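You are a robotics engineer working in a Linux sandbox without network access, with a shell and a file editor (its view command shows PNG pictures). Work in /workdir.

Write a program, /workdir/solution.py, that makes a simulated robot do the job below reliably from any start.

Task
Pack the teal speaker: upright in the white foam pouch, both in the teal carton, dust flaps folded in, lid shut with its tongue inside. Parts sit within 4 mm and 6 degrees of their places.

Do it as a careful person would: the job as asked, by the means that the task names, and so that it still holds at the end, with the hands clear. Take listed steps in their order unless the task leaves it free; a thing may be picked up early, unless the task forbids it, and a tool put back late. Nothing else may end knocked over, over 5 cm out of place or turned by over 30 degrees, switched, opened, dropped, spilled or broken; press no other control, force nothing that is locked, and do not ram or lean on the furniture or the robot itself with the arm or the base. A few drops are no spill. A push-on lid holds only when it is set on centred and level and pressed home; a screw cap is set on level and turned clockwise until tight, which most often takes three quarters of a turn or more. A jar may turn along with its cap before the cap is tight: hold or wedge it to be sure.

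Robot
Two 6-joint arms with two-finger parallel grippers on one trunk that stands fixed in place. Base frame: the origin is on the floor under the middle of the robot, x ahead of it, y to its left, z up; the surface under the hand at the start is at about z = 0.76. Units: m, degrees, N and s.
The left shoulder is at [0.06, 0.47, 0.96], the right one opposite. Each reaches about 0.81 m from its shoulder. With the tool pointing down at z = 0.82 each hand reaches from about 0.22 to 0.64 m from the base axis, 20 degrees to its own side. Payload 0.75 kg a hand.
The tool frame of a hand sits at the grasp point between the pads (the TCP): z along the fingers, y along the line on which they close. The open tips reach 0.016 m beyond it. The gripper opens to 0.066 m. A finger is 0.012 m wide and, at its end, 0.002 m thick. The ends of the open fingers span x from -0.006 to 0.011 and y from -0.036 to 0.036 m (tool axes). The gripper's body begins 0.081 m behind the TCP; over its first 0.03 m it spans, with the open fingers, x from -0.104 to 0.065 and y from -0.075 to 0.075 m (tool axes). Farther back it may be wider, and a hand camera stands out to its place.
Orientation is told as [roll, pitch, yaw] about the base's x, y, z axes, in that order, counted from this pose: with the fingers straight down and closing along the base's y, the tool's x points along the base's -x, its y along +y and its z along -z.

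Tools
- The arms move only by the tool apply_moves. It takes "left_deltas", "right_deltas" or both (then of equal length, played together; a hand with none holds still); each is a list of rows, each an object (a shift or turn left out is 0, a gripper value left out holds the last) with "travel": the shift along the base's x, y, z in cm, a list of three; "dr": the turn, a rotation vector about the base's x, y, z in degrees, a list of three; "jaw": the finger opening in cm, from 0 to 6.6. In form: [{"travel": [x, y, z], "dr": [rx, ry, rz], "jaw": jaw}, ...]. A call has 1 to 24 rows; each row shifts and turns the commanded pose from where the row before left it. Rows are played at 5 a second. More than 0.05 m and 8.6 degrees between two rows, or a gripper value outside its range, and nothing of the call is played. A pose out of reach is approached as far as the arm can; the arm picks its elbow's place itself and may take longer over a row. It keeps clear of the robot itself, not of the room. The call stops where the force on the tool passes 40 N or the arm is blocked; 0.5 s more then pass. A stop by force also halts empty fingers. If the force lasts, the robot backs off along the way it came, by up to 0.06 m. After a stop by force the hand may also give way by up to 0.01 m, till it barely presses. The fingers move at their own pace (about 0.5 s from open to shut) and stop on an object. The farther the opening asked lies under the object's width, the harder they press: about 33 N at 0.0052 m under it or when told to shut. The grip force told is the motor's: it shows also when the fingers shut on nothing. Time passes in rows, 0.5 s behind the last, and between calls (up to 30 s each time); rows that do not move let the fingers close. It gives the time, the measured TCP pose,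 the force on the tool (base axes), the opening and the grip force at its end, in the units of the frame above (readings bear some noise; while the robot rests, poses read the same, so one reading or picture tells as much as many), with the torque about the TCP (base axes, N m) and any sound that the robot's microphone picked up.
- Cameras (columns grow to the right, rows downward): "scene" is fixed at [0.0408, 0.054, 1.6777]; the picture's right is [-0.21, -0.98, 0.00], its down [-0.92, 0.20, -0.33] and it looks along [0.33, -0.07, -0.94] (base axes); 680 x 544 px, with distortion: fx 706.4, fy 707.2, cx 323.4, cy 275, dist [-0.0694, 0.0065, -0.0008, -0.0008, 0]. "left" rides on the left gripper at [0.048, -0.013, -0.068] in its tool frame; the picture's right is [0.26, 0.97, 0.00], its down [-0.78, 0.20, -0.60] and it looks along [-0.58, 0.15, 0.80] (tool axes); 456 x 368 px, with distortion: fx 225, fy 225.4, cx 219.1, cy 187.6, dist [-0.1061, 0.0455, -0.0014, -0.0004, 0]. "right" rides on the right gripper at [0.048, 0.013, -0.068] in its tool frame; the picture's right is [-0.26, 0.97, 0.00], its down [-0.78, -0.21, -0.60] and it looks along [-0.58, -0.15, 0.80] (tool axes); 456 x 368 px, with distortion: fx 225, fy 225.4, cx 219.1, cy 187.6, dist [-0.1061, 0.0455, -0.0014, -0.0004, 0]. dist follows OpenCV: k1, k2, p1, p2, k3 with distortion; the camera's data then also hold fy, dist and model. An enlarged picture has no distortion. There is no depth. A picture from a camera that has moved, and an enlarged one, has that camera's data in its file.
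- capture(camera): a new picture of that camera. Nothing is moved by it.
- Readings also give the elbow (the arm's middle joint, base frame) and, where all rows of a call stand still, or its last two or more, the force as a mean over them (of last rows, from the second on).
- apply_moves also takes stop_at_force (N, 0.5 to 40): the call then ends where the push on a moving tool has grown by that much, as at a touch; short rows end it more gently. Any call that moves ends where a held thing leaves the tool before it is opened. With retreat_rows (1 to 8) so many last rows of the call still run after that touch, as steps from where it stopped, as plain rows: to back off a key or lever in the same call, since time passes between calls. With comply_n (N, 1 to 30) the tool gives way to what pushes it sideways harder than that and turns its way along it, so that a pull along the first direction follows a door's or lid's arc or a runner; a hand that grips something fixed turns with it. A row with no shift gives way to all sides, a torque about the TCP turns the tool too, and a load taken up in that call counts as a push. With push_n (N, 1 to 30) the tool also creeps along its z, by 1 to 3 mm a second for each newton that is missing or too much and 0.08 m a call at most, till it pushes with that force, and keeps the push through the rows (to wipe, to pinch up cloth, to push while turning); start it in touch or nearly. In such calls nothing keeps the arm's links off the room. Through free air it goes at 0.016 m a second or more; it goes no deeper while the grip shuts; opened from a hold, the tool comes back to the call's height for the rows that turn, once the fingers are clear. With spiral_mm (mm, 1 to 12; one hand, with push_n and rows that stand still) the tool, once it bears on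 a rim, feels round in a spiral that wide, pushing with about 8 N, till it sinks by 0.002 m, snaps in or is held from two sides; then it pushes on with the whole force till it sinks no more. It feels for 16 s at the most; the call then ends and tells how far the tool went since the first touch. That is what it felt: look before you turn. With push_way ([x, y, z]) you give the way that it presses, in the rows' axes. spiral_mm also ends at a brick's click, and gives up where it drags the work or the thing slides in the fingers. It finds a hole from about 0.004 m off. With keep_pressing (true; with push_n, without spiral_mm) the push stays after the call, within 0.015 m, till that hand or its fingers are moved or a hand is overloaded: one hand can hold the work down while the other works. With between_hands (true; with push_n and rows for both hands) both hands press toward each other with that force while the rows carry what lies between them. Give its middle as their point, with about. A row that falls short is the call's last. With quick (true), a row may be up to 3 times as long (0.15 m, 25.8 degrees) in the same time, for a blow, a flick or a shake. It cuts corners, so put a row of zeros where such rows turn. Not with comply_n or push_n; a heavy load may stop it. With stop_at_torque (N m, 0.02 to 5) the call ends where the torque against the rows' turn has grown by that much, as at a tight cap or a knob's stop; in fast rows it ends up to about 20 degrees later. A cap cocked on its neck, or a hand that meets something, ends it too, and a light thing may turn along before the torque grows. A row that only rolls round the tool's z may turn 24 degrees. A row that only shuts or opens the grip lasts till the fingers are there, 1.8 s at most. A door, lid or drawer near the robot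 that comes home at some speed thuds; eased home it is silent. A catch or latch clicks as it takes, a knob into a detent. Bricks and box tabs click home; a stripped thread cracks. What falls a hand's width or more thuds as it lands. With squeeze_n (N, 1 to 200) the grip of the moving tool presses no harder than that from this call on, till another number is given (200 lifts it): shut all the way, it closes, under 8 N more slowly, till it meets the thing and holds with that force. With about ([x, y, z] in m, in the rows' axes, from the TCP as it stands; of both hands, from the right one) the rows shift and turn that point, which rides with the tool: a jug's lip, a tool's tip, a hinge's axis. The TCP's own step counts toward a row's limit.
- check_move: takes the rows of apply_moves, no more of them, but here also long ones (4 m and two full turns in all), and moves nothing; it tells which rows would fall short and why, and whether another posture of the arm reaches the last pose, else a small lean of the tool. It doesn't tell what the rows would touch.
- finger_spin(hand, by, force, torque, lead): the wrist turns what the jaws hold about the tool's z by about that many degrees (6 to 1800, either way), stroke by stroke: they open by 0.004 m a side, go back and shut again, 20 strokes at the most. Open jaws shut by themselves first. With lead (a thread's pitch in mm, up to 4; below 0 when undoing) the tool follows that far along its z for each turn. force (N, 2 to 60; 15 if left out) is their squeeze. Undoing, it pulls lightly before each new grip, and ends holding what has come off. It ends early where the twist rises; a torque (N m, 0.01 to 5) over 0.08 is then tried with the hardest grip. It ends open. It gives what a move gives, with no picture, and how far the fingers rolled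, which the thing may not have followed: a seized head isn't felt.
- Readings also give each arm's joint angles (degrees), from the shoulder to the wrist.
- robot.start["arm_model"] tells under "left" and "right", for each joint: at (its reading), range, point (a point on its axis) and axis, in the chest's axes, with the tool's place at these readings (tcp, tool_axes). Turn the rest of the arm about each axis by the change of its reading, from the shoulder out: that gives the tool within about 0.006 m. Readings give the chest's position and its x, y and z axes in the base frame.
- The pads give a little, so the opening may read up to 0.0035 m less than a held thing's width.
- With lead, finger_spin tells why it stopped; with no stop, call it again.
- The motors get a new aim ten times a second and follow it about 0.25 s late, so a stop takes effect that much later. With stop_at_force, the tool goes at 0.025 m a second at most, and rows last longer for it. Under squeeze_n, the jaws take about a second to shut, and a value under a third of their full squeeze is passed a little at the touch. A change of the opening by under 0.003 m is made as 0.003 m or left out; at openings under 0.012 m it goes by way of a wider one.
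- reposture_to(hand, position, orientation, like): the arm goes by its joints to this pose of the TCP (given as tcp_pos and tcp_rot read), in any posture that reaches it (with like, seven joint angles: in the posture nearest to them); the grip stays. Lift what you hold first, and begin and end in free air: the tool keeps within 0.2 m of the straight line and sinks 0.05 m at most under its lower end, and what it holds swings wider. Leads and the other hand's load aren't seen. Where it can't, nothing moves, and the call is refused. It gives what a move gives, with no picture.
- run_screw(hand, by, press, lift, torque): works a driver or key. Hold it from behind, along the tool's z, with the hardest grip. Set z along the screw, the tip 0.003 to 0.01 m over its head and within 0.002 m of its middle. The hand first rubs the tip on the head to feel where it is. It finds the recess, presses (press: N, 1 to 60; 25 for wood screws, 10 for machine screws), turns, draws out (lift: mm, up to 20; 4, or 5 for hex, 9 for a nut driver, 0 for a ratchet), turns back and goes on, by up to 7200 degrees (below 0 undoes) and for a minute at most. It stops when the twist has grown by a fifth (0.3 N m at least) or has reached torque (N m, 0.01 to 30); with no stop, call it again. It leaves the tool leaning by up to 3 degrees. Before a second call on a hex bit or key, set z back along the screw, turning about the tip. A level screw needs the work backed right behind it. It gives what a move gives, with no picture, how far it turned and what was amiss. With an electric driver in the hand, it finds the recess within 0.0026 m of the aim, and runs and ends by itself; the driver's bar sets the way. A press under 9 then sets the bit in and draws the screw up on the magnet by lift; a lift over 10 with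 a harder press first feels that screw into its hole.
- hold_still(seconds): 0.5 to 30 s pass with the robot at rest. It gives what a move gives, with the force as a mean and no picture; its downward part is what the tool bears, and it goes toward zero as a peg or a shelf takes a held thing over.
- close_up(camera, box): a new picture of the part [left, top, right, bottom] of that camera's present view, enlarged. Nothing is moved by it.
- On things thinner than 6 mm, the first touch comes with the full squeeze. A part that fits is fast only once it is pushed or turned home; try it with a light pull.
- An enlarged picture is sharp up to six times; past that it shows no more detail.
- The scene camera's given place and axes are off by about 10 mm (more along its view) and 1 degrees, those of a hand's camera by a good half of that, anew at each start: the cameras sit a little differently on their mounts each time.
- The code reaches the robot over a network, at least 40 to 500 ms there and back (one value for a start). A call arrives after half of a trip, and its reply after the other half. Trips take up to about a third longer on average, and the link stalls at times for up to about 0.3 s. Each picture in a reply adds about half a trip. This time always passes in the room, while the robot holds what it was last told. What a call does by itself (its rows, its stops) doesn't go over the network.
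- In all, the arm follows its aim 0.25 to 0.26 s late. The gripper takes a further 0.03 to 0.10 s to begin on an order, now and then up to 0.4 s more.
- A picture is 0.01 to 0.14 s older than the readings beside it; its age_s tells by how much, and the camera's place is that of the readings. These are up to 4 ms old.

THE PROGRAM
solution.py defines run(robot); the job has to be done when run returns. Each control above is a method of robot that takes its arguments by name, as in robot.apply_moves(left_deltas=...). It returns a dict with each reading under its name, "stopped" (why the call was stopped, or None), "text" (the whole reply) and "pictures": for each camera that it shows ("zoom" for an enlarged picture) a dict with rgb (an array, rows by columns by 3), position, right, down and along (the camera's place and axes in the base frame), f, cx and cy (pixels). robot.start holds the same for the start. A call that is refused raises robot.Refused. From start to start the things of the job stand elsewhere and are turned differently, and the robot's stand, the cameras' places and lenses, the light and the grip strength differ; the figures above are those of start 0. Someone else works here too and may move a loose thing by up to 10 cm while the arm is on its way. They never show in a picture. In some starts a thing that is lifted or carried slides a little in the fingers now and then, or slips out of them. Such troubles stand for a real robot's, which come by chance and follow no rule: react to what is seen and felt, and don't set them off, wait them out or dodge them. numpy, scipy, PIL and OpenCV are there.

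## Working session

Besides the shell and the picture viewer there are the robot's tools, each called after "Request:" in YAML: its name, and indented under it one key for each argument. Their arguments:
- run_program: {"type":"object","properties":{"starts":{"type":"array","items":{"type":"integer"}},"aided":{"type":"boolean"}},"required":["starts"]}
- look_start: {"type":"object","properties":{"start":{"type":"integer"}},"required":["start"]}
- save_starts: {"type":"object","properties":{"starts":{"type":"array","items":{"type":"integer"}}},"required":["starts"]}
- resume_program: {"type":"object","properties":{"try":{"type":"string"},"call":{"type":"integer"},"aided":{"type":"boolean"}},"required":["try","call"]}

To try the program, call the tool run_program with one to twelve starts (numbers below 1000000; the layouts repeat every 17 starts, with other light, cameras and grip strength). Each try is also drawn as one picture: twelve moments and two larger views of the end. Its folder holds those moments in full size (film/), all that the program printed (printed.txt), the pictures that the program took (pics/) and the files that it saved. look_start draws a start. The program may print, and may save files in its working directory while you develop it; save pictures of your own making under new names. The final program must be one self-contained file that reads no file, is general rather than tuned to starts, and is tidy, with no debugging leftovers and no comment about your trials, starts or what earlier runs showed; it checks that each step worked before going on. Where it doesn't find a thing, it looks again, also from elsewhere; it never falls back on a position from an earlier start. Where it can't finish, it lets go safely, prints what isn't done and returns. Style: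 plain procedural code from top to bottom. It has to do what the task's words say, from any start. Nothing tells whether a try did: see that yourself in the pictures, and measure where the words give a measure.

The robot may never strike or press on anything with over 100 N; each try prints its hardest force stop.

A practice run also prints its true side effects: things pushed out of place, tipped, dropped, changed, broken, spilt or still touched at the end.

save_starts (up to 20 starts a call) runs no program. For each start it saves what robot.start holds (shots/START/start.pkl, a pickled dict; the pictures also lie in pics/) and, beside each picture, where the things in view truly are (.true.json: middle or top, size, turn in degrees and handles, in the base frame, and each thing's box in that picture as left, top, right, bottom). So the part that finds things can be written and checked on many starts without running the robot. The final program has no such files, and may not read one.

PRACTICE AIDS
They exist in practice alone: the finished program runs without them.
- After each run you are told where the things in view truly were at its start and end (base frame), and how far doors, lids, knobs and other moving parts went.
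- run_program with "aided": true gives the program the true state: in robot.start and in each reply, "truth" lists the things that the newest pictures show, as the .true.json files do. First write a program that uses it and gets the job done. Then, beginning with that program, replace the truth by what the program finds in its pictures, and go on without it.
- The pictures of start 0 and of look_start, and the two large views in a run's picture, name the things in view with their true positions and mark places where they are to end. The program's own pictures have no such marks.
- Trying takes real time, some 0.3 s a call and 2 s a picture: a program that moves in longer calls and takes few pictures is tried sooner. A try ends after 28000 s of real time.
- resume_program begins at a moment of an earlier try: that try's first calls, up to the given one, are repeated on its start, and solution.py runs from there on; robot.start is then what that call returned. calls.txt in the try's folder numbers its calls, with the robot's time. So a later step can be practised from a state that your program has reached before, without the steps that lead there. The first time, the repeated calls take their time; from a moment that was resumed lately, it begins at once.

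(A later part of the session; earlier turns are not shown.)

```bash
cd /workdir; cat dev/exp.py; cat dev/build.sh; cat dev/dbg.py; cat dev/sol_dbg.py
```

```text
import sys; sys.path.insert(0, '/workdir/dev')
import dbg
from dbg import *
m = dbg.m
_move = m.move
def move(arm, poses, step=0.03, **k):
    if step != 0.006 or not k.get('touching'): return _move(arm, poses, step, **k)
    for H in poses:
        r = _move(arm, [H], step, **k); log('    way', (apply(hand(arm), TIP)*1000).round(), 'aim', (apply(H, TIP)*1000).round(), state(['pouch', 'speaker']))
    return r
m.move = move
def stock(robot, arms, things, bench, n=3):
    for _ in range(n):
        try: m.take_stock(robot, arms, things, bench); print('OK', state(['speaker', 'pouch']), now(), flush=True); return True
        except Trouble as e: print(' trouble', e, state(['speaker', 'pouch']), flush=True); checkpoint('trouble')
    return False
def topple(arms, things, bench, rng):
    points = obstacles(things, but=['pouch']); area = bench['area']
    for _ in range(3000):
        flat = frame(rz(rng.uniform(0, 360) * DEG), [*rng.uniform(area[0] + 0.05, area[1] - 0.03), TABLE])
        lie = flat @ shift(y=0.06)
        if room_from_above(points, new_thing(FALLEN_POUCH), lie) < 0.015 or room_from_above(points, things['pouch'], flat) < 0.015: continue
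        if not ((lie[:2, 3] > area[0] + 0.06).all() and (lie[:2, 3] < area[1] - 0.03).all()): continue
        place = flat @ frame(rx(-42 * DEG), [0, 0, 0.026]) @ FLIPS[rng.integers(2)]
        cost, arm, hold, place = best_way(grips(arms, things, 'pouch'), points, [place], (0.02, 0))
        if arm is not None and cost < 12: break
    else: return False
    m.make_ready(arms, arm, things); m.pick(arm, things, 'pouch', hold)
    m.travel(arm, things, load_at(arm, shift(z=0.02) @ place, 10), (0.05, *CARRY_HEIGHTS))
    m.move(arm, [load_at(arm, place, 5)], step=0.008, touching=True)
    m.set_jaw(arm, WIDE); forget_load(arm); m.move(arm, [drawn_back(arm, 0.08)], step=0.01)
    things['pouch']['pose'] = None
    print('toppled', state(['speaker', 'pouch']), now(), flush=True); checkpoint('toppled')
    return True
def run(robot):
    robot = Proxy(robot); seed = int(abs(robot.start['truth'][0]['centre'][0]) * 1e4) + int(robot.start['pictures']['scene']['rgb'].sum() % 1000)
    rng = np.random.default_rng(seed)
    arms = [new_arm(robot, side) for side in ('left', 'right')]
    things = {name: new_thing(name) for name in ('speaker', 'pouch', 'carton')}
    bench = dict(area=None, error=np.zeros(2))
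    if not stock(robot, arms, things, bench): return
    for loaded in (False, True, True):
        try:
            while loaded and 'speaker' in things: m.carry(arms, things, *m.next_move(arms, things, bench['area']))
            if not topple(arms, things, bench, rng): print('no way to topple'); continue
        except Trouble as e: print('carry trouble', e)
        if not stock(robot, arms, things, bench): return
#!/bin/sh
cat /workdir/src/*.py > /workdir/main.py
"""Development wrapper: logs truth, calls and fit overlays of main.py."""
import sys, time, pickle, os; sys.path.insert(0, '/workdir')
import numpy as np, cv2
import main as m
from main import *
from PIL import Image
np.set_printoptions(precision=2, suppress=True, linewidth=200)
S = dict(truth={}, n=0, calls=0, out=open('dbg.txt', 'w'), t0=time.time(), fits=[])
NAMES = {'teal carton': 'carton', 'white foam pouch': 'pouch', 'teal speaker': 'speaker', 'left teal dust flap': 'f+', 'right teal dust flap': 'f-', 'teal carton lid': 'lid', 'tongue of the teal carton': 'tongue'}
def log(*a):
    print(f"[{S['calls']}]", *a, file=S['out'], flush=True)
def note(r):
    for t in r.get('truth') or []:
        if t['name'] in NAMES: S['truth'][NAMES[t['name']]] = t
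def state(only=None):
    o = []
    for n, t in sorted(S['truth'].items()):
        if only and n not in only: continue
        o.append(f"{n} {t['now']}" if 'now' in t else f"{n[:3]} {np.round(np.array(t['centre'])*1000).astype(int).tolist()} {t.get('yaw')} t{t.get('tilt')}")
    return ' '.join(o)
FOLDS = ('f+', 'f-', 'lid', 'tongue')
def true_pose(n):
    t = S['truth'][n]; return frame(rz(t['yaw']*DEG), [*t['centre'][:2], t['centre'][2]-t['size'][2]/2])
def six(T): x = to_six(T); return np.r_[x[:3]*1000, x[3:]/DEG]
class TimeUp(Exception): pass
class Proxy:
    def __init__(s, robot): s.r = robot; s.start = robot.start; s.Refused = robot.Refused; note(robot.start)
    def __getattr__(s, k):
        f = getattr(s.r, k)
        def call(**kw):
            r = f(**kw); S['calls'] += 1; note(r); S['clock'] = r.get('clock', S.get('clock', 0)); S['reply'] = r
            extra = [l for l in r['text'].split('\n') if l and not l.startswith(('left_', 'right_', 'chest', 'clock', 'taken', 'left joints', 'right joints', 'truth')) and 'times;' not in l]
            extra = [l for l in extra if not l.startswith('stops so far')]
            if r.get('stopped') or extra: log('  !', k, r.get('stopped'), ' | '.join(extra)[:300])
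            if S['clock'] > S.get('limit', 9e9) and not S.get('over'): S['over'] = True; raise TimeUp()
            return r
        return call
def overlay(pic, mesh, T, others, q):
    img = pic['rgb'].copy()
    try: e = m.outline(mesh, T, others)
    except Exception: return
    for p, s in zip(pixels(pic, apply(T, e['P'])), is_strong(e)):
        if np.abs(p).max() < 3000: cv2.circle(img, tuple(np.round(p*16).astype(int)), 16, (255, 0, 0) if s else (0, 0, 255), -1, cv2.LINE_AA, 4)
    cv2.putText(img, f"{S['n']} c{S['calls']} q{q:.2f}", (4, 16), 0, 0.55, (255, 255, 0), 2)
    Image.fromarray(img).save(f"fit_{S['n']:03d}.jpg", quality=85); S['n'] += 1
_fit = m.fit
def fit(pic, build, T, form, others, *a, **k):
    U, f, q = _fit(pic, build, T, form, others, *a, **k); overlay(pic, build(f), U, others, q); S['q'] = q; S['form'] = f; S.setdefault('qs', []).append(q)
    return U, f, q
m.fit = fit
def wrap(name, before=None, after=None):
    f = getattr(m, name)
    def g(*a, **k):
        x = before(*a, **k) if before else None
        try: r = f(*a, **k)
        except Trouble as e: log('FAIL', name, e, 'fit', S['n']-1, round(S.get('q', 0), 2)); raise
        if after: after(x, r, *a, **k)
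        return r
    setattr(m, name, g); globals()[name] = g
def clock(): return S.get('clock', 0)
def now(): return f't={clock()} real={time.time()-S["t0"]:.0f}'
def after_look(before, r, arm, things, name, *a, **k):
    if r[1] is None: return log('look', arm['side'][0], name, 'fit', S['n']-1, f"q{S['q']:.2f}", 'NONE')
    T = hand(arm) @ arm['mount'] @ r[1]
    log('look', arm['side'][0], name, 'fit', S['n']-1, f"q{S['q']:.2f}", 'change', six(inv(before) @ things[name]['pose'])[[0, 1, 2, 5]].round(1), 'tilt', (T[:2, 2]/DEG).round(1),
        *(('vs truth', ((things[name]['pose']-true_pose(name))[:3, 3]*1000).round(1)) if name in S['truth'] else ()),
        *(('folds', (things[name]['form']/DEG).round(1), state(FOLDS)) if name == 'carton' and not arm['held'] else ()))
wrap('look', lambda arm, things, name, *a, **k: things[name]['pose'], after_look)
wrap('find_fingers', None, lambda x, r, arm: log('fingers', arm['side'][0], f'q{S["q"]:.2f}', six(inv(arm['given']) @ arm['mount'])[:3]))
wrap('find_on_bench', None, lambda x, r, pic, view, thing, far: log('bench', thing['name'], 'fit', S['n']-1, None if r is None else (six(r[0])[[0, 1, 5]].round(), round(r[2], 2)), state([thing['name']])))
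err = lambda arm, H, point: ((apply(hand(arm), point)-apply(H, point))*1000).round(1)
def before_settle(arm, H, point, **k): S['settle'] = (H, point, [err(arm, H, point)])
def after_settle(x, r, arm, H, point, **k): log('  settle', *S.pop('settle')[2], 'turn', six(inv(H) @ hand(arm))[3:].round(1), 'elbow', round(arm['q'][2]/DEG))
wrap('settle', before_settle, after_settle)
wrap('drive', None, lambda x, r, arm, *a, **k: 'settle' in S and S['settle'][2].append(err(arm, *S['settle'][:2])))
wrap('set_jaw', None, lambda x, r, arm, gap, **k: log('  jaw', gap, k, arm['gap'], r.get(arm['side']+'_finger_force'), state(['carton', 'pouch', 'speaker', 'lid', 'tongue'] if len(S['world'][1]) == 1 else ['pouch', 'speaker'])))
wrap('lower', None, lambda x, r, arm, above, H, point, *a: log('  lower', r, err(arm, H, point)))
wrap('measure_hold', lambda arm, *a: arm['hold'], lambda x, r, arm, *a: log('  hold', r, 'fit', S['n']-1, f"q{S['q']:.2f}", 'gap', arm['gap'], 'change', six(inv(x @ shift(z=0.08)) @ arm['hold'] @ shift(z=0.08)).round(1), 'tips', (apply(inv(arm['hold']), TIP)*1000).round(1)))
wrap('next_move', None, lambda x, r, *a: log('== move', r[0], r[1]['side'], 'pitch', round(tilt_of(frame(DOWN) @ r[2])/DEG), r[3] if isinstance(r[3], str) else six(r[3])[[0, 1, 5]].round(), now()))
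def rel(a, b):
    if a not in S['truth'] or b not in S['truth']: return ''
    x = six(inv(true_pose(b)) @ true_pose(a)); return np.r_[x[:3], (x[5]+90) % 180-90].round(1)
wrap('is_seated', None, lambda x, r, arm, things, name, c: log('SEAT', name, r, 'q', np.round(S['qs'][-2:], 2), 'seen', ((things[c]['contents'][0]['V'][:128].mean(0)-speaker_mesh()['V'][:128].mean(0))*1000).round(1) if r else '', 'true', rel('speaker', 'pouch'), rel('pouch', 'carton') if c == 'carton' else ''))
wrap('side_view', None, lambda x, r, *a: log('  side view firmness', round(r[0], 1)))
wrap('nudge', None, lambda x, r, arm, step, **k: log('  nudge', (step*1000).round(1), 'z', round(apply(hand(arm), TIP)[2]*1000-760, 1), state(['lid', 'tongue'])))
wrap('survey', None, lambda x, r, arms, things, bench, pic: log('area', bench['area'].ravel().round(3)*1000, 'error', bench['error']*1000))
def checkpoint(tag):
    arms, things, bench = S['world']
    pickle.dump(([{k: v for k, v in arm.items() if k != 'robot'} for arm in arms], things, bench, S['truth']), open(f"ck_{S['calls']}.pkl", 'wb'))
    log('CK', tag, state(), *(('IN', rel('speaker', 'pouch'), rel('pouch', 'carton')) if len(things) == 1 else ()), now())
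def restore(robot, run, call):
    arms, things, bench, truth = pickle.load(open(f'/workdir/runs/{run}/ck_{call}.pkl', 'rb'))
    S['calls'] = call; S['truth'] = truth; robot = Proxy(robot)
    for arm in arms: arm['robot'] = robot
    S['world'] = arms, things, bench
    return robot, arms, things, bench
wrap('take_stock', lambda robot, arms, things, bench: S.update(world=(arms, things, bench)), lambda x, r, *a: checkpoint('stock'))
for name in ('pick', 'carry', 'fold_flap', 'raise_lid', 'get_behind_lid', 'lower_lid', 'tuck_tongue', 'ease_off', 'shut_lid'):
    wrap(name, None, lambda x, r, *a, name=name, **k: checkpoint(name))
wrap('watch_lid', None, lambda x, r, *a, **k: log('  watch lid', round(r[0]/DEG, 1), 'tips', (r[1]*1000).round(1)))
wrap('push_lid', None, lambda x, r, arm, angle: log('  push', round(angle/DEG, 1), 'tips', (apply(inv(arm['carton']) @ hand(arm), TIP)*1000).round(1), 'F', S['reply'].get(arm['side']+'_force')))
wrap('follow', None, lambda x, r, arm, poses, **k: log('  follow miss', err(arm, poses[-1], TIP), 'elbow', round(arm['q'][2]/DEG), state(['carton', 'lid', 'tongue'])))
wrap('centring_move', None, lambda x, r, *a: r and log('== CENTRE', r[1]['side'], 'slant', round(tilt_of(r[3])/DEG, 1), now()))
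wrap('shows_speaker', None, lambda x, r, arm, things, c: log('  SHOWS', c, r, 'q', np.round(S['qs'][-2:], 2), 'seat', (things[c]['seats']*1000).round(1).ravel() if r else '', 'true', rel('speaker', 'pouch'), rel('pouch', 'carton') if c == 'carton' else ''))
S['moves'] = open('moves.txt', 'w')
def before_drive(arm, path, *a, **k): return arm['q'].copy(), arm['sag'].copy(), inverse(arm, arm['aim'])
def after_drive(x, r, arm, path, jaw=None, touching=False, rest=0, **k):
    if len(path): print(S['calls'], arm['side'][0], len(path), int(touching), int(bool(arm['held'])), rest, *(np.r_[x[0], x[1], x[2], path[-1], inverse(arm, arm['aim']), arm['q'], path[max(0, len(path)-4)]]/DEG).round(3), file=S['moves'], flush=True)
wrap('drive', before_drive, after_drive)
wrap('get_ready', None, lambda x, r, arm, *a: log('READY', arm['side'][0], 'offset', (arm['offset']/DEG).round(1), 'trim', six(arm['trim']).round(1), len(arm['views'])))

for fn in ('find_knob', 'find_mouth'):
    wrap(fn, lambda *a: S.update(qs=[]), lambda x, r, arm, things, f: log('TOP', f['name'], f.get('knob'), f['form']*1000, six(f['pose'])[[0, 1, 5]].round(), np.round(S['qs'], 2), 'fit', S['n']-1, state(['speaker', 'pouch'])))
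wrap('slide_clear', None, lambda x, r, arm, f, *a: log('SLID TO', six(f['pose'])[[0, 1, 5]].round(), now()))
wrap('stand_up', lambda *a: checkpoint('before stand'), lambda x, r, arm, things, name, *a: log('STOOD', name, things[name]['form']*1000, state(['speaker', 'pouch', 'carton']), now()))
import sys, os; sys.path.insert(0, '/workdir/dev')
import dbg
def run(robot):
    dbg.S['limit'] = 900
    try: dbg.m.run(dbg.Proxy(robot))
    except dbg.TimeUp: print('time up')
    dbg.log('END', dbg.state(), dbg.now())
```

```bash
cd /workdir; cat src/a_base.py src/b_shapes.py src/c_vision.py
```

```text
"""Pack the teal speaker into the foam pouch and the teal carton, and shut the carton.

The things are found by fitting their outlines to pictures. Each hand calibrates itself
from its own camera before it touches anything, and every step is checked by a new look.
Poses are 4x4 matrices, lengths are in metres and angles in radians.
"""
import itertools

import cv2
import numpy as np
from numpy.linalg import inv, norm
from scipy.optimize import least_squares
from scipy.spatial.transform import Rotation

DEG = np.pi / 180
TABLE = 0.76


class Trouble(Exception):
    """A step did not go as meant; the job goes on from a new look at the bench."""


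# ---------------------------------------------------------------- geometry

def rx(a):
    c, s = np.cos(a), np.sin(a)
    return np.array([[1, 0, 0], [0, c, -s], [0, s, c]])


def ry(a):
    c, s = np.cos(a), np.sin(a)
    return np.array([[c, 0, s], [0, 1, 0], [-s, 0, c]])


def rz(a):
    c, s = np.cos(a), np.sin(a)
    return np.array([[c, -s, 0], [s, c, 0], [0, 0, 1]])


def frame(R=np.eye(3), p=(0, 0, 0)):
    T = np.eye(4)
    T[:3, :3], T[:3, 3] = R, p
    return T


def shift(x=0, y=0, z=0):
    return frame(p=(x, y, z))


def apply(T, points):
    return np.asarray(points) @ T[:3, :3].T + T[:3, 3]


def unit(v):
    return v / np.maximum(norm(v, axis=-1, keepdims=True), 1e-12)


def turn(vector):
    return Rotation.from_rotvec(vector).as_matrix()


def from_six(x):
    return frame(turn(x[3:]), x[:3])


def to_six(T):
    return np.r_[T[:3, 3], Rotation.from_matrix(T[:3, :3]).as_rotvec()]


def blend(A, B, u):
    step = to_six(inv(A) @ B)
    return A @ from_six(u * step)


def yaw_of(T):
    return np.arctan2(T[1, 0] - T[0, 1], T[0, 0] + T[1, 1])


def tilt_of(T):
    return np.arccos(np.clip(T[2, 2], -1, 1))


def levelled(T, height):
    """The pose stood upright about the point at that height on its axis."""
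    return frame(rz(yaw_of(T)), apply(T, [0, 0, height]) - [0, 0, height])


# ---------------------------------------------------------------- shapes
# A mesh has vertices V, triangles F, their colours C and edges E (two vertices, two
# triangles). A thing's frame lies in the middle of its foot, with x along its length.
# Its 'form' holds what can change in its shape: the carton's folds, the foam's width.

NOTHING, DARK, SHADE, TEAL, WHITE = range(5)
FALLEN_SPEAKER, FALLEN_POUCH, FALLEN_PAIR = 'fallen speaker', 'fallen pouch', 'fallen pouch with the speaker'
HEIGHT = {'speaker': 0.085, 'pouch': 0.090, 'carton': 0.117,
          FALLEN_SPEAKER: 0.052, FALLEN_POUCH: 0.062, FALLEN_PAIR: 0.062}
HALF_SIZE = {'speaker': (0.0435, 0.026), 'pouch': (0.0504, 0.031), 'carton': (0.0565, 0.035),
             FALLEN_SPEAKER: (0.0435, 0.0425), FALLEN_POUCH: (0.0504, 0.045), FALLEN_PAIR: (0.0504, 0.045)}
SEAT = 0.004                                         # the height of a container's floor
FLAP_HINGE, FLAP_LENGTH = (0.0555, 0.116), 0.038
LID_HINGE, LID_LENGTH, TONGUE_LENGTH = (-0.034, 0.118), 0.0667, 0.016
FLAPS, LID, TONGUE = (0, 1), 2, 3                    # the folds: flap at +x, flap at -x, lid, tongue
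OPEN_FOLDS = np.array([132, 132, 141, 100]) * DEG
LATER_FOLDS = np.array([[42, 42, 141, 100], [42, 42, 100, 35], [10, 10, 28, 40], [0, 0, 0, 88]]) * DEG
SLID_OUT = np.arange(17)[:, None] * [0, 0.004]       # forms of the fallen pouch with the speaker
TIP = np.array([0.0036, 0, 0.016])                   # middle of the fingertips, tool axes
WIDE = 0.066
FLIPS = (np.eye(4), frame(rz(np.pi)))


def loft(loops, colours, T=np.eye(4)):
    """A closed mesh through loops of points; colours are: first cap, each band, last cap."""
    n, last = len(loops[0]), (len(loops) - 1) * len(loops[0])
    faces = [(0, i + 1, i, colours[0]) for i in range(1, n - 1)]
    faces += [(last, last + i, last + i + 1, colours[-1]) for i in range(1, n - 1)]
    for k, i in itertools.product(range(len(loops) - 1), range(n)):
        a, b = k * n + i, k * n + (i + 1) % n
        faces += [(a, b, b + n, colours[k + 1]), (a, b + n, a + n, colours[k + 1])]
    V, F, C = apply(T, np.concatenate(loops)), np.array(faces)[:, :3], np.array(faces)[:, 3]
    if np.linalg.det(V[F]).sum() < 0:
        F = F[:, ::-1]
    sides = {}
    for f, corners in enumerate(F):
        for i in range(3):
            sides.setdefault(tuple(sorted((corners[i], corners[i - 1]))), []).append(f)
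    return dict(V=V, F=F, C=C, E=np.array([ends + tuple(f) for ends, f in sides.items()]))


def join(meshes):
    nv = np.cumsum([0] + [len(m['V']) for m in meshes])
    nf = np.cumsum([0] + [len(m['F']) for m in meshes])
    return dict(V=np.concatenate([m['V'] for m in meshes]),
                C=np.concatenate([m['C'] for m in meshes]),
                F=np.concatenate([m['F'] + v for m, v in zip(meshes, nv)]),
                E=np.concatenate([m['E'] + [v, v, f, f] for m, v, f in zip(meshes, nv, nf)]))


def moved(mesh, T):
    return dict(mesh, V=apply(T, mesh['V']))


def rect(x0, x1, y0, y1):
    return [(x0, y0), (x1, y0), (x1, y1), (x0, y1)]


def rounded(a, b, r, z, n=4):
    return [(sx * (a - r) + r * np.cos(u + k * np.pi / 2), sy * (b - r) + r * np.sin(u + k * np.pi / 2), z)
            for k, (sx, sy) in enumerate([(1, 1), (-1, 1), (-1, -1), (1, -1)])
            for u in np.linspace(0, np.pi / 2, n)]


def slab(outline, z0, z1, colours, T=np.eye(4)):
    return loft([[(x, y, z) for x, y in outline] for z in (z0, z1)], colours, T)


def speaker_body():
    a, b, h, r = HALF_SIZE['speaker'][0], 0.0252, HEIGHT['speaker'], 0.0062
    levels = [(r - r * np.sin(u), r - r * np.cos(u)) for u in np.linspace(0.12, np.pi / 2, 4)]
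    levels += [(inset, h - z) for inset, z in levels[::-1]]
    return loft([rounded(a - i, b - i, r - i, z) for i, z in levels], [TEAL] * 9)


def speaker_mesh(form=()):
    h = HEIGHT['speaker']
    grille = loft([rounded(0.0392, 0.0378, 0.004, y, 3) for y in (0.023, 0.0268)], [DARK] * 3,
                  frame(rx(np.pi / 2), [0, 0, 0.042]))
    knob = slab([(0.0104 * np.cos(u) - 0.0121, 0.0104 * np.sin(u)) for u in np.arange(16) * np.pi / 8],
                h, 0.0953, [DARK] * 3)
    key = slab(rect(0.0098, 0.0254, -0.0058, 0.0058), h, 0.0867, [DARK] * 3)
    return join([speaker_body(), grille, knob, key])


def pouch_mesh(form):
    (a, b), h, r, w = HALF_SIZE['pouch'], HEIGHT['pouch'], 0.0077, 0.0031
    return loft([rounded(a, b, r, 0), rounded(a, b, r, h), rounded(a - w, b - w, r - w, h),
                 rounded(a - w, b - w, r - w, w)], [WHITE, WHITE, WHITE, SHADE, SHADE], np.diag([1, *form, 1, 1]))


def lying(name):
    """The pose of a thing on a broad side, with its top towards y."""
    return frame(rx(-np.pi / 2), [0, -HEIGHT[name] / 2, HALF_SIZE[name][1]])


def fallen_speaker_mesh(form):
    """The form scales its two sides, which are nearly alike."""
    return moved(speaker_body(), np.diag([*form, 1, 1]) @ lying('speaker'))


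def fallen_pouch_mesh(form):
    """The form, if there is one, tells how far the speaker in it has slid aside and out."""
    inside = [moved(speaker_body(), shift(form[0], 0.002, SEAT + form[1]))] if len(form) else []
    return moved(join([pouch_mesh([1]), *inside]), lying('pouch'))


def carton_mesh(folds):
    """The carton with its flaps, lid and tongue; a lowered lid darkens what is under it."""
    (a, b), h, w, band, up = HALF_SIZE['carton'], HEIGHT['carton'], 0.0015, 0.096, rx(np.pi / 2)
    shade, teal, white = (SHADE, TEAL, WHITE) if folds[LID] > 60 * DEG else (DARK, DARK, DARK)
    flaps, body = [], [slab(rect(-a, a, -b, b), 0, w, [DARK, DARK, shade])]
    for end, fold in zip((1, -1), folds):
        wall = frame(rz((end + 1) * np.pi / 2) @ up)
        body.append(slab(rect(-a, a, 0, band), b - w, b, [shade, SHADE, WHITE], wall))
        body.append(slab(rect(-a, a, band, h), b - w, b, [shade, SHADE, TEAL], wall))
        body.append(slab(rect(-b, b, 0, FLAP_HINGE[1]), a - w, a + 1e-5, [shade, TEAL, TEAL],
                         frame(rz(end * np.pi / 2) @ up)))
        flap = [(0, -0.033), (-end * FLAP_LENGTH, -0.0297), (-end * FLAP_LENGTH, 0.020), (0, 0.0335)]
        flaps.append(slab(flap, -w / 2, w / 2, [white, white, teal],
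                          frame(ry(end * fold), [end * FLAP_HINGE[0], 0, FLAP_HINGE[1]])))
    hinge = frame(rx(folds[LID]), [0, *LID_HINGE])
    lid = slab(rect(-a, a, 0, LID_LENGTH - w / 2), -w / 2, w / 2, [white, WHITE, TEAL], hinge)
    half = [(0.0545, 0), (0.0545, TONGUE_LENGTH / 2), (0.048, TONGUE_LENGTH)]
    tongue = slab(half + [(-x, y) for x, y in half[::-1]], -w / 2, w / 2, [white, WHITE, WHITE],
                  hinge @ frame(rx(-folds[TONGUE]), [0, LID_LENGTH, 0]))
    return join([*body, *flaps, lid, tongue])


def fingers_mesh(form):
    sections = [(0.016, rect(-0.0014, 0.0086, -0.0002, 0.0016)),
                (-0.038, rect(-0.0222, 0.018, 0.0059, 0.0291)),
                (-0.060, rect(-0.030, 0.026, 0.008, 0.032))]
    return join([loft([[(x, side * (form[0] / 2 + y), z) for x, y in outline] for z, outline in sections],
                      [DARK] * 4) for side in (1, -1)])


BUILD = {'speaker': speaker_mesh, 'pouch': pouch_mesh, 'carton': carton_mesh,
         FALLEN_SPEAKER: fallen_speaker_mesh, FALLEN_POUCH: fallen_pouch_mesh, FALLEN_PAIR: fallen_pouch_mesh}
FIRST_FORM = {'speaker': np.zeros(0), 'pouch': np.ones(1), 'carton': OPEN_FOLDS,
              FALLEN_SPEAKER: np.ones(2), FALLEN_POUCH: np.zeros(0), FALLEN_PAIR: np.zeros(2)}


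# ---------------------------------------------------------------- vision
# Poses and meshes in this part are in the camera's frame.

def camera_of(pic):
    x = unit(np.asarray(pic['right']))
    z = unit(pic['along'] - x * (x @ pic['along']))
    return frame(np.stack([x, np.cross(z, x), z], 1), pic['position'])


def pixels(pic, P):
    z = np.maximum(P[..., 2], 1e-3)
    x, y = P[..., 0] / z, P[..., 1] / z
    if 'dist' in pic:
        k1, k2, p1, p2, k3 = pic['dist']
        r2 = np.minimum(x * x + y * y, 3)
        g = 1 + r2 * (k1 + r2 * (k2 + r2 * k3))
        x, y = (x * g + 2 * p1 * x * y + p2 * (r2 + 2 * x * x),
                y * g + p1 * (r2 + 2 * y * y) + 2 * p2 * x * y)
    return np.stack([pic['f'] * x + pic['cx'], pic.get('fy', pic['f']) * y + pic['cy']], -1)


def in_view(pic, uv, margin=4):
    return ((uv > margin) & (uv < np.array(pic['rgb'].shape[1::-1]) - 1 - margin)).all(-1)


def channels(pic):
    """Whiteness, tealness and log brightness of a picture."""
    if 'channels' not in pic:
        rgb = cv2.GaussianBlur(pic['rgb'].astype(np.float32), (0, 0), 0.8) / 255
        teal = np.clip(rgb[..., 1:].min(2) - rgb[..., 0], 0, 1) * 1.6
        pic['channels'] = np.stack([rgb.min(2), teal, np.log(rgb.mean(2) + 0.1)], -1)
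    return pic['channels']


def sample(image, uv):
    rows = np.float32(uv).reshape(-1, uv.shape[-2], 2)
    values = [cv2.remap(image, part, None, cv2.INTER_LINEAR, borderMode=cv2.BORDER_REPLICATE)
              for part in np.array_split(rows, 1 + len(rows) // 30000)]
    return np.concatenate(values).reshape(uv.shape[:-1] + image.shape[2:])


def first_hit(mesh, rays):
    """How far along each ray the mesh is met (in ray lengths), its colour there and the triangle."""
    corners = mesh['V'][mesh['F']]
    volume = np.linalg.det(corners)
    front = volume < 0
    corners = corners[front]
    a, b, c = (np.float32(rays) @ np.float32(np.cross(corners[:, i], corners[:, i - 1]).T) for i in range(3))
    nearness = np.where((a >= 0) & (b >= 0) & (c >= 0), (a + b + c) / -volume[front], 0)
    best, face = nearness.max(1), np.flatnonzero(front)[nearness.argmax(1)]
    return 1 / np.maximum(best, 1e-6), np.where(best > 0, mesh['C'][face], NOTHING), face


def pick_rows(table, keep):
    return {key: column[keep] for key, column in table.items()}


def outline(mesh, T, others=(), step=0.003):
    """The visible edge points P of a mesh at pose T, in the mesh's own frame.

    Each lies at the share u between two vertices. The normal N points from the colour 'low' to
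    the colour 'high'.
    """
    mesh = moved(mesh, T)
    V, E, C = mesh['V'], mesh['E'], mesh['C']
    front = np.linalg.det(V[mesh['F']]) < 0
    one, two = front[E[:, 2]], front[E[:, 3]]
    E = E[(one != two) | (one & two & (C[E[:, 2]] != C[E[:, 3]]))]
    start, span = V[E[:, 0]], V[E[:, 1]] - V[E[:, 0]]
    count = np.round(norm(np.cross(unit(start), span), axis=1) / step + 0.15).astype(int)
    k = np.repeat(np.arange(len(E)), count)
    u = (np.concatenate([np.arange(n) for n in count]) + 0.5) / count[k]
    P = start[k] + u[:, None] * span[k]
    N = unit(np.cross(P, span[k]))
    rays = np.concatenate([P + 0.0006 * N, P - 0.0006 * N, P])
    depth, (a, b, _), face = (column.reshape(3, -1) for column in first_hit(join([mesh, *others]), rays))
    hidden = (1 - depth) * norm(P, axis=1)
    keep = (a != b) & (hidden[2] < 0.003) & ((hidden < 0.008) | (face < len(C))).all(0) & (P[:, 2] > 0.02)
    N = np.where((a > b)[:, None], N, -N)
    return pick_rows(dict(P=apply(inv(T), P), N=N @ T[:3, :3], high=np.maximum(a, b), low=np.minimum(a, b),
                          ends=E[k, :2], u=u[:, None]), keep)


def is_bright(edges):
    return edges['high'] > DARK


def is_strong(edges):
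    """Which edge points have a bright colour against a dark one, or teal against any."""
    high, low = edges['high'], edges['low']
    return (high == TEAL) | (low == TEAL) | ((high > DARK) & (low <= DARK))


def contrast(edges, rise):
    """The rise across each edge point in the channels that tell its two colours apart."""
    high, low = edges['high'][:, None], edges['low'][:, None]
    return np.select([high == TEAL, low == TEAL, high == DARK],
                     [rise[..., 1], rise[..., 0] - rise[..., 1], np.abs(rise[..., 2])], rise[..., 0])


def on_screen(pic, T, edges):
    P = apply(T, edges['P'])
    uv = pixels(pic, P)
    along = unit(pixels(pic, P + 1e-4 * np.cross(unit(P), edges['N'] @ T[:3, :3].T)) - uv)
    return uv, np.stack([along[:, 1], -along[:, 0]], 1)


def match_edges(pic, T, edges, reach):
    """For each edge point, the picture's edge within reach pixels: its place, normal and weight."""
    uv, n = on_screen(pic, T, edges)
    each = np.arange(len(uv))
    s = np.arange(-int(reach) - 3.0, int(reach) + 4)
    line = uv[:, None] + s[None, :, None] * n[:, None]
    profile = sum(sample(channels(pic), line + k * (n[:, None, ::-1] * [1, -1])) for k in (-1.5, 0, 1.5)) / 3
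    rise = contrast(edges, profile[:, 2:] - profile[:, :-2])
    peak = (rise[:, 1:-1] >= rise[:, 2:]) & (rise[:, 1:-1] >= rise[:, :-2])
    j = (peak * np.minimum(rise[:, 1:-1], 0.25 + 0.1 * rise[:, 1:-1]) * np.exp(-0.7 * (s[2:-2] / reach) ** 2)).argmax(1)
    a, b, c = (rise[each, j + k] for k in range(3))
    offset = s[j + 2] + np.clip(0.5 * (a - c) / np.minimum(a - 2 * b + c, -1e-6), -0.5, 0.5)
    weight = np.clip((b - 0.015) / 0.08, 0, 1) * peak[each, j] * in_view(pic, uv)
    weight *= np.where((edges['high'] == WHITE) & (edges['low'] == SHADE), 0.5, 1)
    return uv + offset[:, None] * n, n, weight


def fit(pic, build, T, form, others, spread, reach=0.008, use=None):
    """Refine a pose and a form by the picture's edges; spread tells how far each may change.

    Returns both, and the share of the visible outline that the picture bears out.
    """
    middle = frame(p=build(form)['V'].mean(0))
    before, after, x = T @ middle, inv(middle), np.r_[np.zeros(6), form]
    start, prior = x, np.diag(np.asarray(spread) ** -2.0)
    scale = pic['f'] / norm(before[:3, 3])
    for width in np.geomspace(reach, 0.0008, 7):
        width = max(width * scale, 2.5)
        mesh = build(form)
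        edges = outline(mesh, T, others)
        edges = pick_rows(edges, (use or is_bright)(edges))
        if len(edges['P']) < 10:
            return T, form, 0
        goal, n, weight = match_edges(pic, T, edges, width)
        bends = np.zeros((*edges['P'].shape, len(form)))
        for k, change in enumerate(np.eye(len(form))):
            slope = ((build(form + 1e-4 * change)['V'] - mesh['V']) / 1e-4)[edges['ends']]
            bends[..., k] = slope[:, 0] + edges['u'] * (slope[:, 1] - slope[:, 0])

        def miss(x):
            P = apply(before @ from_six(x[:6]) @ after, edges['P'] + bends @ (x[6:] - form))
            return ((pixels(pic, P) - goal) * n).sum(1)

        for part in (0.6, 0.4, 0.3, 0.25):
            r = miss(x)
            J = np.stack([miss(x + 1e-5 * v) - r for v in np.eye(len(x))], 1) / 1e-5
            w = weight / (1 + (r / (part * width)) ** 2) ** 2 / (0.6 * width) ** 2
            x = x - np.linalg.solve(J.T @ (J * w[:, None]) + prior, J.T @ (w * r) + prior @ (x - start))
        good = (np.abs(miss(x)) < max(1.5, 0.0008 * scale)) & (weight > 0.2)
        T, form = before @ from_six(x[:6]) @ after, x[6:]
    counted = in_view(pic, goal) & (True if use else is_strong(edges))
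    return T, form, (good & counted).sum() / max(counted.sum(), 30)


def best_of(fits):
    return max(fits, key=lambda entry: entry[2], default=(None, None, 0))


def support(pic, mesh, T, others, shifts):
    """How well the picture shows each strong edge point in view, from -1 to 1, for each shift."""
    edges = outline(mesh, T, others, step=0.006)
    edges = pick_rows(edges, is_strong(edges))
    if len(edges['P']) < 4:
        return np.zeros((1, len(shifts)))
    across = on_screen(pic, T, edges)[1][:, None] * max(1.5, 0.0025 * pic['f'] / norm(T[:3, 3]))
    uv = pixels(pic, apply(T, edges['P'])[:, None] + shifts)
    rise = sample(channels(pic), uv + across) - sample(channels(pic), uv - across)
    return np.clip(contrast(edges, rise) / 0.25, -1, 1) * in_view(pic, uv)


def search(pic, mesh, T, shifts, yaws, others=()):
    """The best of some shifts and turns about the pose T, as (score, pose)."""
    found = []
    for yaw in yaws:
        score = support(pic, mesh, T @ frame(rz(yaw)), others, shifts @ T[:3, :3].T).mean(0)
        found.append((score.max(), T @ frame(rz(yaw), shifts[score.argmax()])))
    return max(found, key=lambda entry: entry[0])


def colour_match(pic, rays, others):
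    """A function that tells how teal the picture is where a mesh should make it so, and how white, from -1 to 1."""
    rays = rays[in_view(pic, pixels(pic, rays))]
    white, teal, _ = sample(channels(pic), pixels(pic, rays)[None])[0].T
    teal, white = np.clip((teal - 0.6 * white - 0.1) / 0.1, -1, 1), np.clip((white - 0.35) / 0.1, -1, 1)
    behind, colour_behind, _ = first_hit(join(others), rays)

    def match(mesh):
        depth, colour, _ = first_hit(mesh, rays)
        colour = np.where(depth < behind, colour, colour_behind)
        return teal[colour == TEAL], white[colour == WHITE]

    return match


def search_folds(pic, T, folds, others):
    """Try all angles of each of the carton's folds in turn for the best match of teal and white.

    White does not speak for a dust flap, as the pale floor may lie behind it.
    """
    match = colour_match(pic, apply(T, [0, -0.02, HEIGHT['carton']]) + grid(0.12, 0.003) @ rz(0.3), others)

    def score(trial):
        teal, white = match(moved(carton_mesh(trial), T))
        return np.minimum(white, 0 if part in FLAPS else 1).sum() + teal.sum() - 20 * min(norm(trial - folds), 0.5)

    for part in (LID, *FLAPS, TONGUE, LID):
        trials = np.tile(folds, (33, 1))
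        trials[:, part] = np.linspace(0, OPEN_FOLDS[part] + 12 * DEG, len(trials))
        folds = max([folds, *trials], key=score)
    return folds


def search_slide(pic, T, others):
    """How far the speaker has slid out of the fallen pouch: the least form that covers its teal, and how much."""
    match = colour_match(pic, apply(T, grid(0.15, 0.0025) @ rz(0.3)), others)
    scores = [np.maximum(match(moved(fallen_pouch_mesh(form), T))[0], -0.05).sum() for form in SLID_OUT]
    return SLID_OUT[np.argmax(scores)], max(scores)


def grid(span, step, axes=2):
    line = np.arange(-span, span + step / 2, step)
    return np.stack(np.meshgrid(line, line, line if axes == 3 else 0), -1).reshape(-1, 3)


def enlarge(robot, name, lens, points, margin=6):
    """An enlarged picture round some points, or None if they are out of the camera's view."""
    size = np.array(lens['rgb'].shape[1::-1])
    uv = pixels(lens, points)
    low, high = np.maximum(uv.min(0) - margin, 0), np.minimum(uv.max(0) + margin, size)
    if (high - low).min() < 20:
        return None
    return robot.close_up(camera=name, box=[int(v) for v in (*low, *high)])['pictures']['zoom']


def padded(mesh, pad):
    """The corners of a box round the mesh."""
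    return np.array(list(itertools.product(*zip(mesh['V'].min(0) - pad, mesh['V'].max(0) + pad))))
```

```bash
cd /workdir; cat src/i_stand.py src/z_run.py
```

```text
# ---------------------------------------------------------------- standing a fallen thing up
# Lying, speaker and pouch are too wide for the fingers. They take the speaker lightly by its knob, and it
# swings upright as they rise, with the pouch if it is in that. The empty pouch is tipped up by one finger
# in its mouth. Places in this part are in the fallen thing's frame.

KNOB = np.array([0.0121, 0.0487, 0.023])                         # the fingertips at the knob, if the back is up
KNOB_GRIPS = ((90 * DEG, 7 * DEG), (-90 * DEG, 18 * DEG))        # yaw and lean; the fingers widen more on one side
SCOOPS = ((0, 32 * DEG), (180 * DEG, 32 * DEG))


def near_sides(arm, things, name, count):
    """Look at those of a fallen thing's two or four sides that face the arm; yields turn, picture and pose."""
    for k in range(count):
        swing = frame(rz(k * 2 * np.pi / count))
        side = things[name]['pose'] @ swing
        if np.sin(bearing(arm, side[:3, 3]) - yaw_of(side)) > 0:
            move(arm, [within_reach(arm, tips_at(side, [0, -0.12, OVER_ALL], np.pi / 2), TIP, 25 * DEG)])
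            yield (swing, *look(arm, things, name, doubt=0.03, least=0.5))


def find_knob(arm, things, fallen):
    """Turn the fallen speaker's pose the right way, and note where its knob is.

    The foot is not teal near both ends, where its pads are, and the top at the knob and the key between them.
    """
    name, square, found = fallen['name'], grid(0.002, 0.001), []
    patches = np.array([square[:, [0, 2, 1]] + [x, -HALF_SIZE[name][1], HEIGHT[name] / 2]
                        for x in (-0.016, 0.016, -0.0305, 0.0305)] + [12 * square + [0, 0, HEIGHT[name]]])
    for swing, pic, T in near_sides(arm, things, name, 4):
        teal = sample(channels(pic)[..., 1], pixels(pic, apply(T @ swing, patches))).mean(1)
        signs = (teal[:2] - teal[2:4]) / (teal[:2] + teal[2:4] + 0.05)
        knob = KNOB * [1 if teal[4] > teal.max() / 2 else -1, 1, 1]
        found += [(swing, knob, signs.min()), (swing @ FLIPS[1], knob, -signs.max())]
    swing, knob, clearness = best_of(found)
    if clearness < 0.2:
        raise Trouble('the top of the fallen speaker is not made out')
    fallen.update(pose=fallen['pose'] @ swing, knob=knob)
    reshape(fallen, FIRST_FORM[name])


def find_mouth(arm, things, fallen):
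    """Turn the fallen pouch's pose the right way. Its mouth shows teal, or else grows darker towards the top."""
    name = fallen['name']
    swing, pic, T = next(near_sides(arm, things, name, 2))
    if name == FALLEN_PAIR:
        others = in_hand(arm) + meshes_of(things, hand(arm) @ arm['mount'], but=[name])
        swing, fallen['form'], _ = best_of((flip, *search_slide(pic, T @ flip, others)) for flip in FLIPS)
    else:
        lines = np.array([[(x, -HALF_SIZE[name][1], z) for x in np.linspace(-0.03, 0.03, 20)] for z in (0.05, 0.012)])
        upper, lower = sample(channels(pic)[..., 0], pixels(pic, apply(T @ swing, lines))).mean(1)
        swing = swing @ FLIPS[int(upper < 0.85 * lower)]
    fallen['pose'] = fallen['pose'] @ swing
    reshape(fallen, fallen['form'])


def path_up(fallen, pose, yaw, lean):
    """The hand's poses, from the first touch on, that stand up a thing which lies at some pose.

    The knob is lifted till the foot is free, lowered till that is down, and led over it. In the pouch
    the knob's side is not known, so the fingers close from far and draw it to their middle.
    """
    if fallen['name'] == FALLEN_POUCH:
        start = np.array([0, -0.083, 0])
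        steps = [(*(rx(angle * DEG) @ [0, 0.09, 0.059])[1:], 1) for angle in range(0, 71, 14)] + [(-0.02, 0.16, 0.3)]
    elif fallen['name'] == FALLEN_PAIR:
        out = max(fallen['form'][1], 0)
        start = np.array([0, KNOB[1] + out, KNOB[2] + 0.003])
        steps = [(0, 0, 1), (-0.009, 0.042, 0.7), (-0.029, 0.082 + out, 0), (-0.034, 0.070, 0)]
    else:
        start = fallen['knob']
        steps = [(0, 0, 1), (-0.009, 0.042, 0.7), (-0.029, 0.082, 0), (-0.029, 0.066, 0), (-0.051, 0.064, 0)]
    return [tips_at(pose, start + [0, y, z], yaw, share * lean) for y, z, share in steps]


def way_up(arm, fallen, points, area, pose):
    """The best way to stand up a thing that lies at some pose, as (cost, the hand's yaw, its lean)."""
    scooped = fallen['name'] == FALLEN_POUCH
    place, ways = pose @ shift(y=-0.062 * scooped), [(np.inf, 0, 0)]
    inside = all((T[:2, 3] > area[0] + 0.03).all() and (T[:2, 3] < area[1]).all() for T in (pose, place))
    if inside and (not scooped or room_from_above(points, fallen, place) > 0.004):
        for yaw, lean in SCOOPS if scooped else KNOB_GRIPS:
            costs = [pose_cost(arm, points, H, TIP, 4 * DEG) for H in path_up(fallen, pose, yaw, lean)]
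            ways.append((2 * np.mean(costs) + lean / (6 * DEG), yaw, lean))
    return min(ways)


def slide_clear(arm, fallen, points, area):
    """Press on a fallen thing and draw it to where the hand can stand it up."""
    start, low, best = fallen['pose'], points[points[:, 2] < TABLE + 0.06], (np.inf, None, None)
    beside = min(room_from_above(low, fallen, start), 0.005)
    for step in grid(0.15, 0.015):
        way = [frame(p=u * step) @ start for u in (0, 0.1, 0.3, 0.5, 0.75, 1)]
        cost = norm(step) / 0.06 + way_up(arm, fallen, points, area + [[0.008], [-0.008]], way[-1])[0]
        if cost < best[0] and all(room_from_above(low, fallen, pose) >= beside for pose in way):
            for yaw in np.arange(0, 360, 45) * DEG:
                poses = [tips_at(pose, [0, 0, HEIGHT[fallen['name']]], yaw) for pose in (start, way[-1])]
                total = cost + sum(pose_cost(arm, points, H, TIP, 8 * DEG) for H in poses) / 2
                best = min(best, (total, poses, way[-1]), key=lambda entry: entry[0])
    if best[0] == np.inf:
        raise Trouble('there is no room to stand the %s up' % fallen['name'])
    first, last = (within_reach(arm, H, TIP, 8 * DEG) for H in best[1])
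    move(arm, [lifted(arm, first, OVER_ALL), shift(z=0.012) @ first], jaw=0.045)
    settle(arm, shift(z=0.012) @ first, TIP, within=0.002)
    press = shift(z=-0.015 if fallen['name'] == FALLEN_SPEAKER else -0.024)
    move(arm, [press @ first, press @ last, shift(z=0.01) @ last], step=0.008, touching=True)
    fallen['pose'] = best[2]


def stand_up(arm, things, name, area):
    """Stand a fallen thing on its foot, after drawing it clear of the others if need be."""
    fallen, scooped = things[name], name == FALLEN_POUCH
    beyond = [(area[1, 0] + 0.03, y, TABLE + z) for y in np.arange(-0.4, 0.4, 0.02) for z in (0.05, 0.09)]
    points = np.r_[obstacles(things, but=[name]), beyond]
    view_from_above(arm, things, name, bearing(arm, fallen['pose'][:3, 3]), doubt=0.03)
    (find_knob if name == FALLEN_SPEAKER else find_mouth)(arm, things, fallen)
    for _ in range(3):
        cost, yaw, lean = way_up(arm, fallen, points, area, fallen['pose'])
        if cost < np.inf:
            break
        slide_clear(arm, fallen, points, area)
        view_from_above(arm, things, name, doubt=0.03)
    else:
        raise Trouble('the %s does not slide clear' % name)

    def path(y=0, z=0):
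        return [within_reach(arm, H, TIP, 6 * DEG) for H in path_up(fallen, fallen['pose'] @ shift(0, y, z), yaw, lean)]

    gap, before = {FALLEN_SPEAKER: (0.036, 0.0035), FALLEN_PAIR: (WIDE, 0.006), FALLEN_POUCH: (WIDE, 0.022)}[name]
    view_from_above(arm, things, name, yaw_of(fallen['pose']) + yaw)
    move(arm, path(before, 0.067)[:1], jaw=gap)
    look(arm, things, name, doubt=0.006, needed=False)
    for H in (path(before, 0.037)[0], path(before)[0], path()[0]):
        move(arm, [H], step=0.012)
        settle(arm, H, TIP, below=0.003)
    if not scooped:
        set_jaw(arm, 0, squeeze_n=7)
        if not 0.017 < arm['gap'] < 0.025:
            raise Trouble('the knob is not in the fingers')
    move(arm, path()[1:], step=0.006, touching=True)
    set_jaw(arm, WIDE if scooped else 0.036)


# ---------------------------------------------------------------- the job

def distance(arm, thing):
    return norm((thing['pose'][:3, 3] - arm['shoulder'])[:2])


def nearest(arms, thing):
    return min((arm for arm in arms if not arm['held']), key=lambda arm: distance(arm, thing))


def make_ready(arms, arm, things):
    """Clear the way for an arm, and calibrate it if this is its first turn."""
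    for other in arms:
        if other is not arm:
            park(other)
    if not arm['ready']:
        names = [name for name in things if name != 'speaker' and things[name]['pose'] is not None]
        get_ready(arm, things, min(names, key=lambda name: distance(arm, things[name]) - 0.15 * (name == 'pouch')))


def withdraw(arms):
    """Open the fingers that hold nothing, and park both hands; the carton is stood down where it is."""
    for arm in arms:
        drive(arm, [], touching=True)
        if arm['held'] and arm['held']['name'] == 'carton':
            move(arm, [shift(z=TABLE - apply(hand(arm), lowest_point(arm))[2]) @ hand(arm)], step=0.01, touching=True)
            let_go(arm)
        if arm['held'] and arm['gap'] < 0.03:
            forget_load(arm)
        if arm['shut'] and not arm['held']:
            set_jaw(arm, min(arm['gap'] + 0.014, WIDE))
        park(arm)
        if not arm['held'] and arm['gap'] < 0.06:
            set_jaw(arm, WIDE, squeeze_n=200)


def empty_hands(arms, things, area):
    """Set down what a hand still holds, at a free place or else where it came from."""
    for arm in arms:
        if arm['held']:
            place = way_aside([arm], things, area, arm['held']['name'])[3]
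            set_down(arm, things, arm['origin'] if place is None else place)


def survey(arms, things, bench, pic):
    """Lay out the work area; the first look of a hand shows the scene camera's error."""
    area, sighted = work_area(pic, things), things['pouch']['pose']
    make_ready(arms, nearest(arms, things['pouch']), things)
    error = (things['pouch']['pose'] - sighted)[:2, 3]
    for name in ('speaker', 'carton'):
        things[name]['pose'] = shift(*error) @ things[name]['pose']
    bench.update(area=area + error, error=error)
    things['carton']['berth'] = frame(rz(5 * DEG), [max(0.35, bench['area'][0, 0] + 0.062), 0.135, TABLE])


def right_fallen(arms, things, fallen, area):
    """Stand up one of the fallen things. The speaker is in the pouch only if it is known nowhere else."""
    around = {name: thing for name, thing in things.items() if name not in fallen}
    if 'pouch' in fallen and ('speaker' in fallen or things['speaker']['pose'] is not None
                              or any(arm['held'] for arm in arms)):
        fallen['pouch'] = dict(new_thing(FALLEN_POUCH), pose=fallen['pouch']['pose'])
    thing = fallen.get('speaker') or fallen['pouch']
    arm = nearest(arms, thing)
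    make_ready(arms, arm, around)
    stand_up(arm, {**around, **{each['name']: each for each in fallen.values()}}, thing['name'], area)
    raise Trouble('the %s had to be stood up' % thing['name'])


def take_stock(robot, arms, things, bench):
    """Find every thing anew, also one that has dropped into its container or fallen over, and free the hands."""
    withdraw(arms)
    pic, first, fallen = robot.capture(camera='scene')['pictures']['scene'], dict(transfers(things)[:1]), {}
    for name, guise in (('carton', None), ('pouch', FALLEN_PAIR), ('speaker', FALLEN_SPEAKER)):
        thing, begun = things.get(name), bench['area'] is not None
        if thing is None or any(arm['held'] is thing for arm in arms):
            continue
        thing['touches'] += 1
        if name in first and begun and not fallen and things[first[name]]['pose'] is not None:
            arm, thing['pose'] = nearest(arms, things[first[name]]), None
            make_ready(arms, arm, things)
            if is_seated(arm, things, name, first[name]):
                continue
        seen = find(arms, [thing, new_thing(guise)] if guise and begun else [thing], pic, bench)
        if seen is None and not fallen:
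            raise Trouble('the %s is not in sight' % name)
        if seen is None:
            thing['pose'] = None
        elif seen is not thing:
            fallen[name] = seen
        if name == 'pouch' and thing['contents']:
            arm = nearest(arms, seen)
            make_ready(arms, arm, things)
            if fallen or not shows_speaker(arm, things, name):
                thing.update(contents=[], seats=thing['seats'][:0])
                things['speaker'] = new_thing('speaker')
    if fallen:
        right_fallen(arms, things, fallen, bench['area'])
    if bench['area'] is None:
        survey(arms, things, bench, pic)
    empty_hands(arms, things, bench['area'])


def carry(arms, things, name, arm, hold, goal):
    """Bring a thing into a container, which the hand first measures with its view free, or to a place."""
    make_ready(arms, arm, things)
    if isinstance(goal, str):
        place = best_way([(0, arm, hold)], obstacles({}), [things[goal]['pose'] @ flip for flip in FLIPS],
                         (HEIGHT[goal], HEIGHT[goal] / 3))[3]
        view_from_above(arm, things, goal, None if place is None else yaw_of(place @ inv(hold) @ frame(DOWN)), 0.03)
        pick(arm, things, name, hold)
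        put_into(arm, things, goal)
    else:
        pick(arm, things, name, hold)
        set_down(arm, things, goal)


def pack(arms, things, area):
    """Put the speaker into the pouch and the pouch into the carton, and have that at its berth."""
    carton = things['carton']
    if carton['contents'] and carton['form'][LID] < 120 * DEG:
        return
    for _ in range(18):
        step = centring_move(arms, things)
        if not step and not transfers(things) and at_berth(carton):
            return
        carry(arms, things, *(step or next_move(arms, things, area)))
    raise Trouble('the things were moved about to no end')


def run(robot):
    arms = [new_arm(robot, side) for side in ('left', 'right')]
    things = {name: new_thing(name) for name in ('speaker', 'pouch', 'carton')}
    bench, shut = dict(area=None, error=np.zeros(2)), False
    for _ in range(10):
        try:
            take_stock(robot, arms, things, bench)
            pack(arms, things, bench['area'])
            for arm in arms[::-1]:
                make_ready(arms, arm, things)
            shut_carton(arms, things)
            shut = True
            break
        except (Trouble, robot.Refused) as trouble:
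            print('Going on from a new look:', trouble)
    try:
        withdraw(arms)
        empty_hands(arms, things, bench['area'])
        withdraw(arms)
    except (Trouble, robot.Refused) as trouble:
        print('The hands are not clear:', trouble)
    undone = ['the %s is not in the %s' % pair for pair in transfers(things)] + ['the carton is not shut'] * (not shut)
    for name, off in zip(('pouch', 'speaker'), norm(things['carton']['seats'], axis=1)):
        print('The %s was last seen %.1f mm from its place.' % (name, 1000 * off))
        undone += ['the %s is not within 4 mm of its place' % name] * int(off > 0.004)
    print('Not done: ' + ', '.join(undone) if undone else 'The speaker is packed and the carton is shut.')
```

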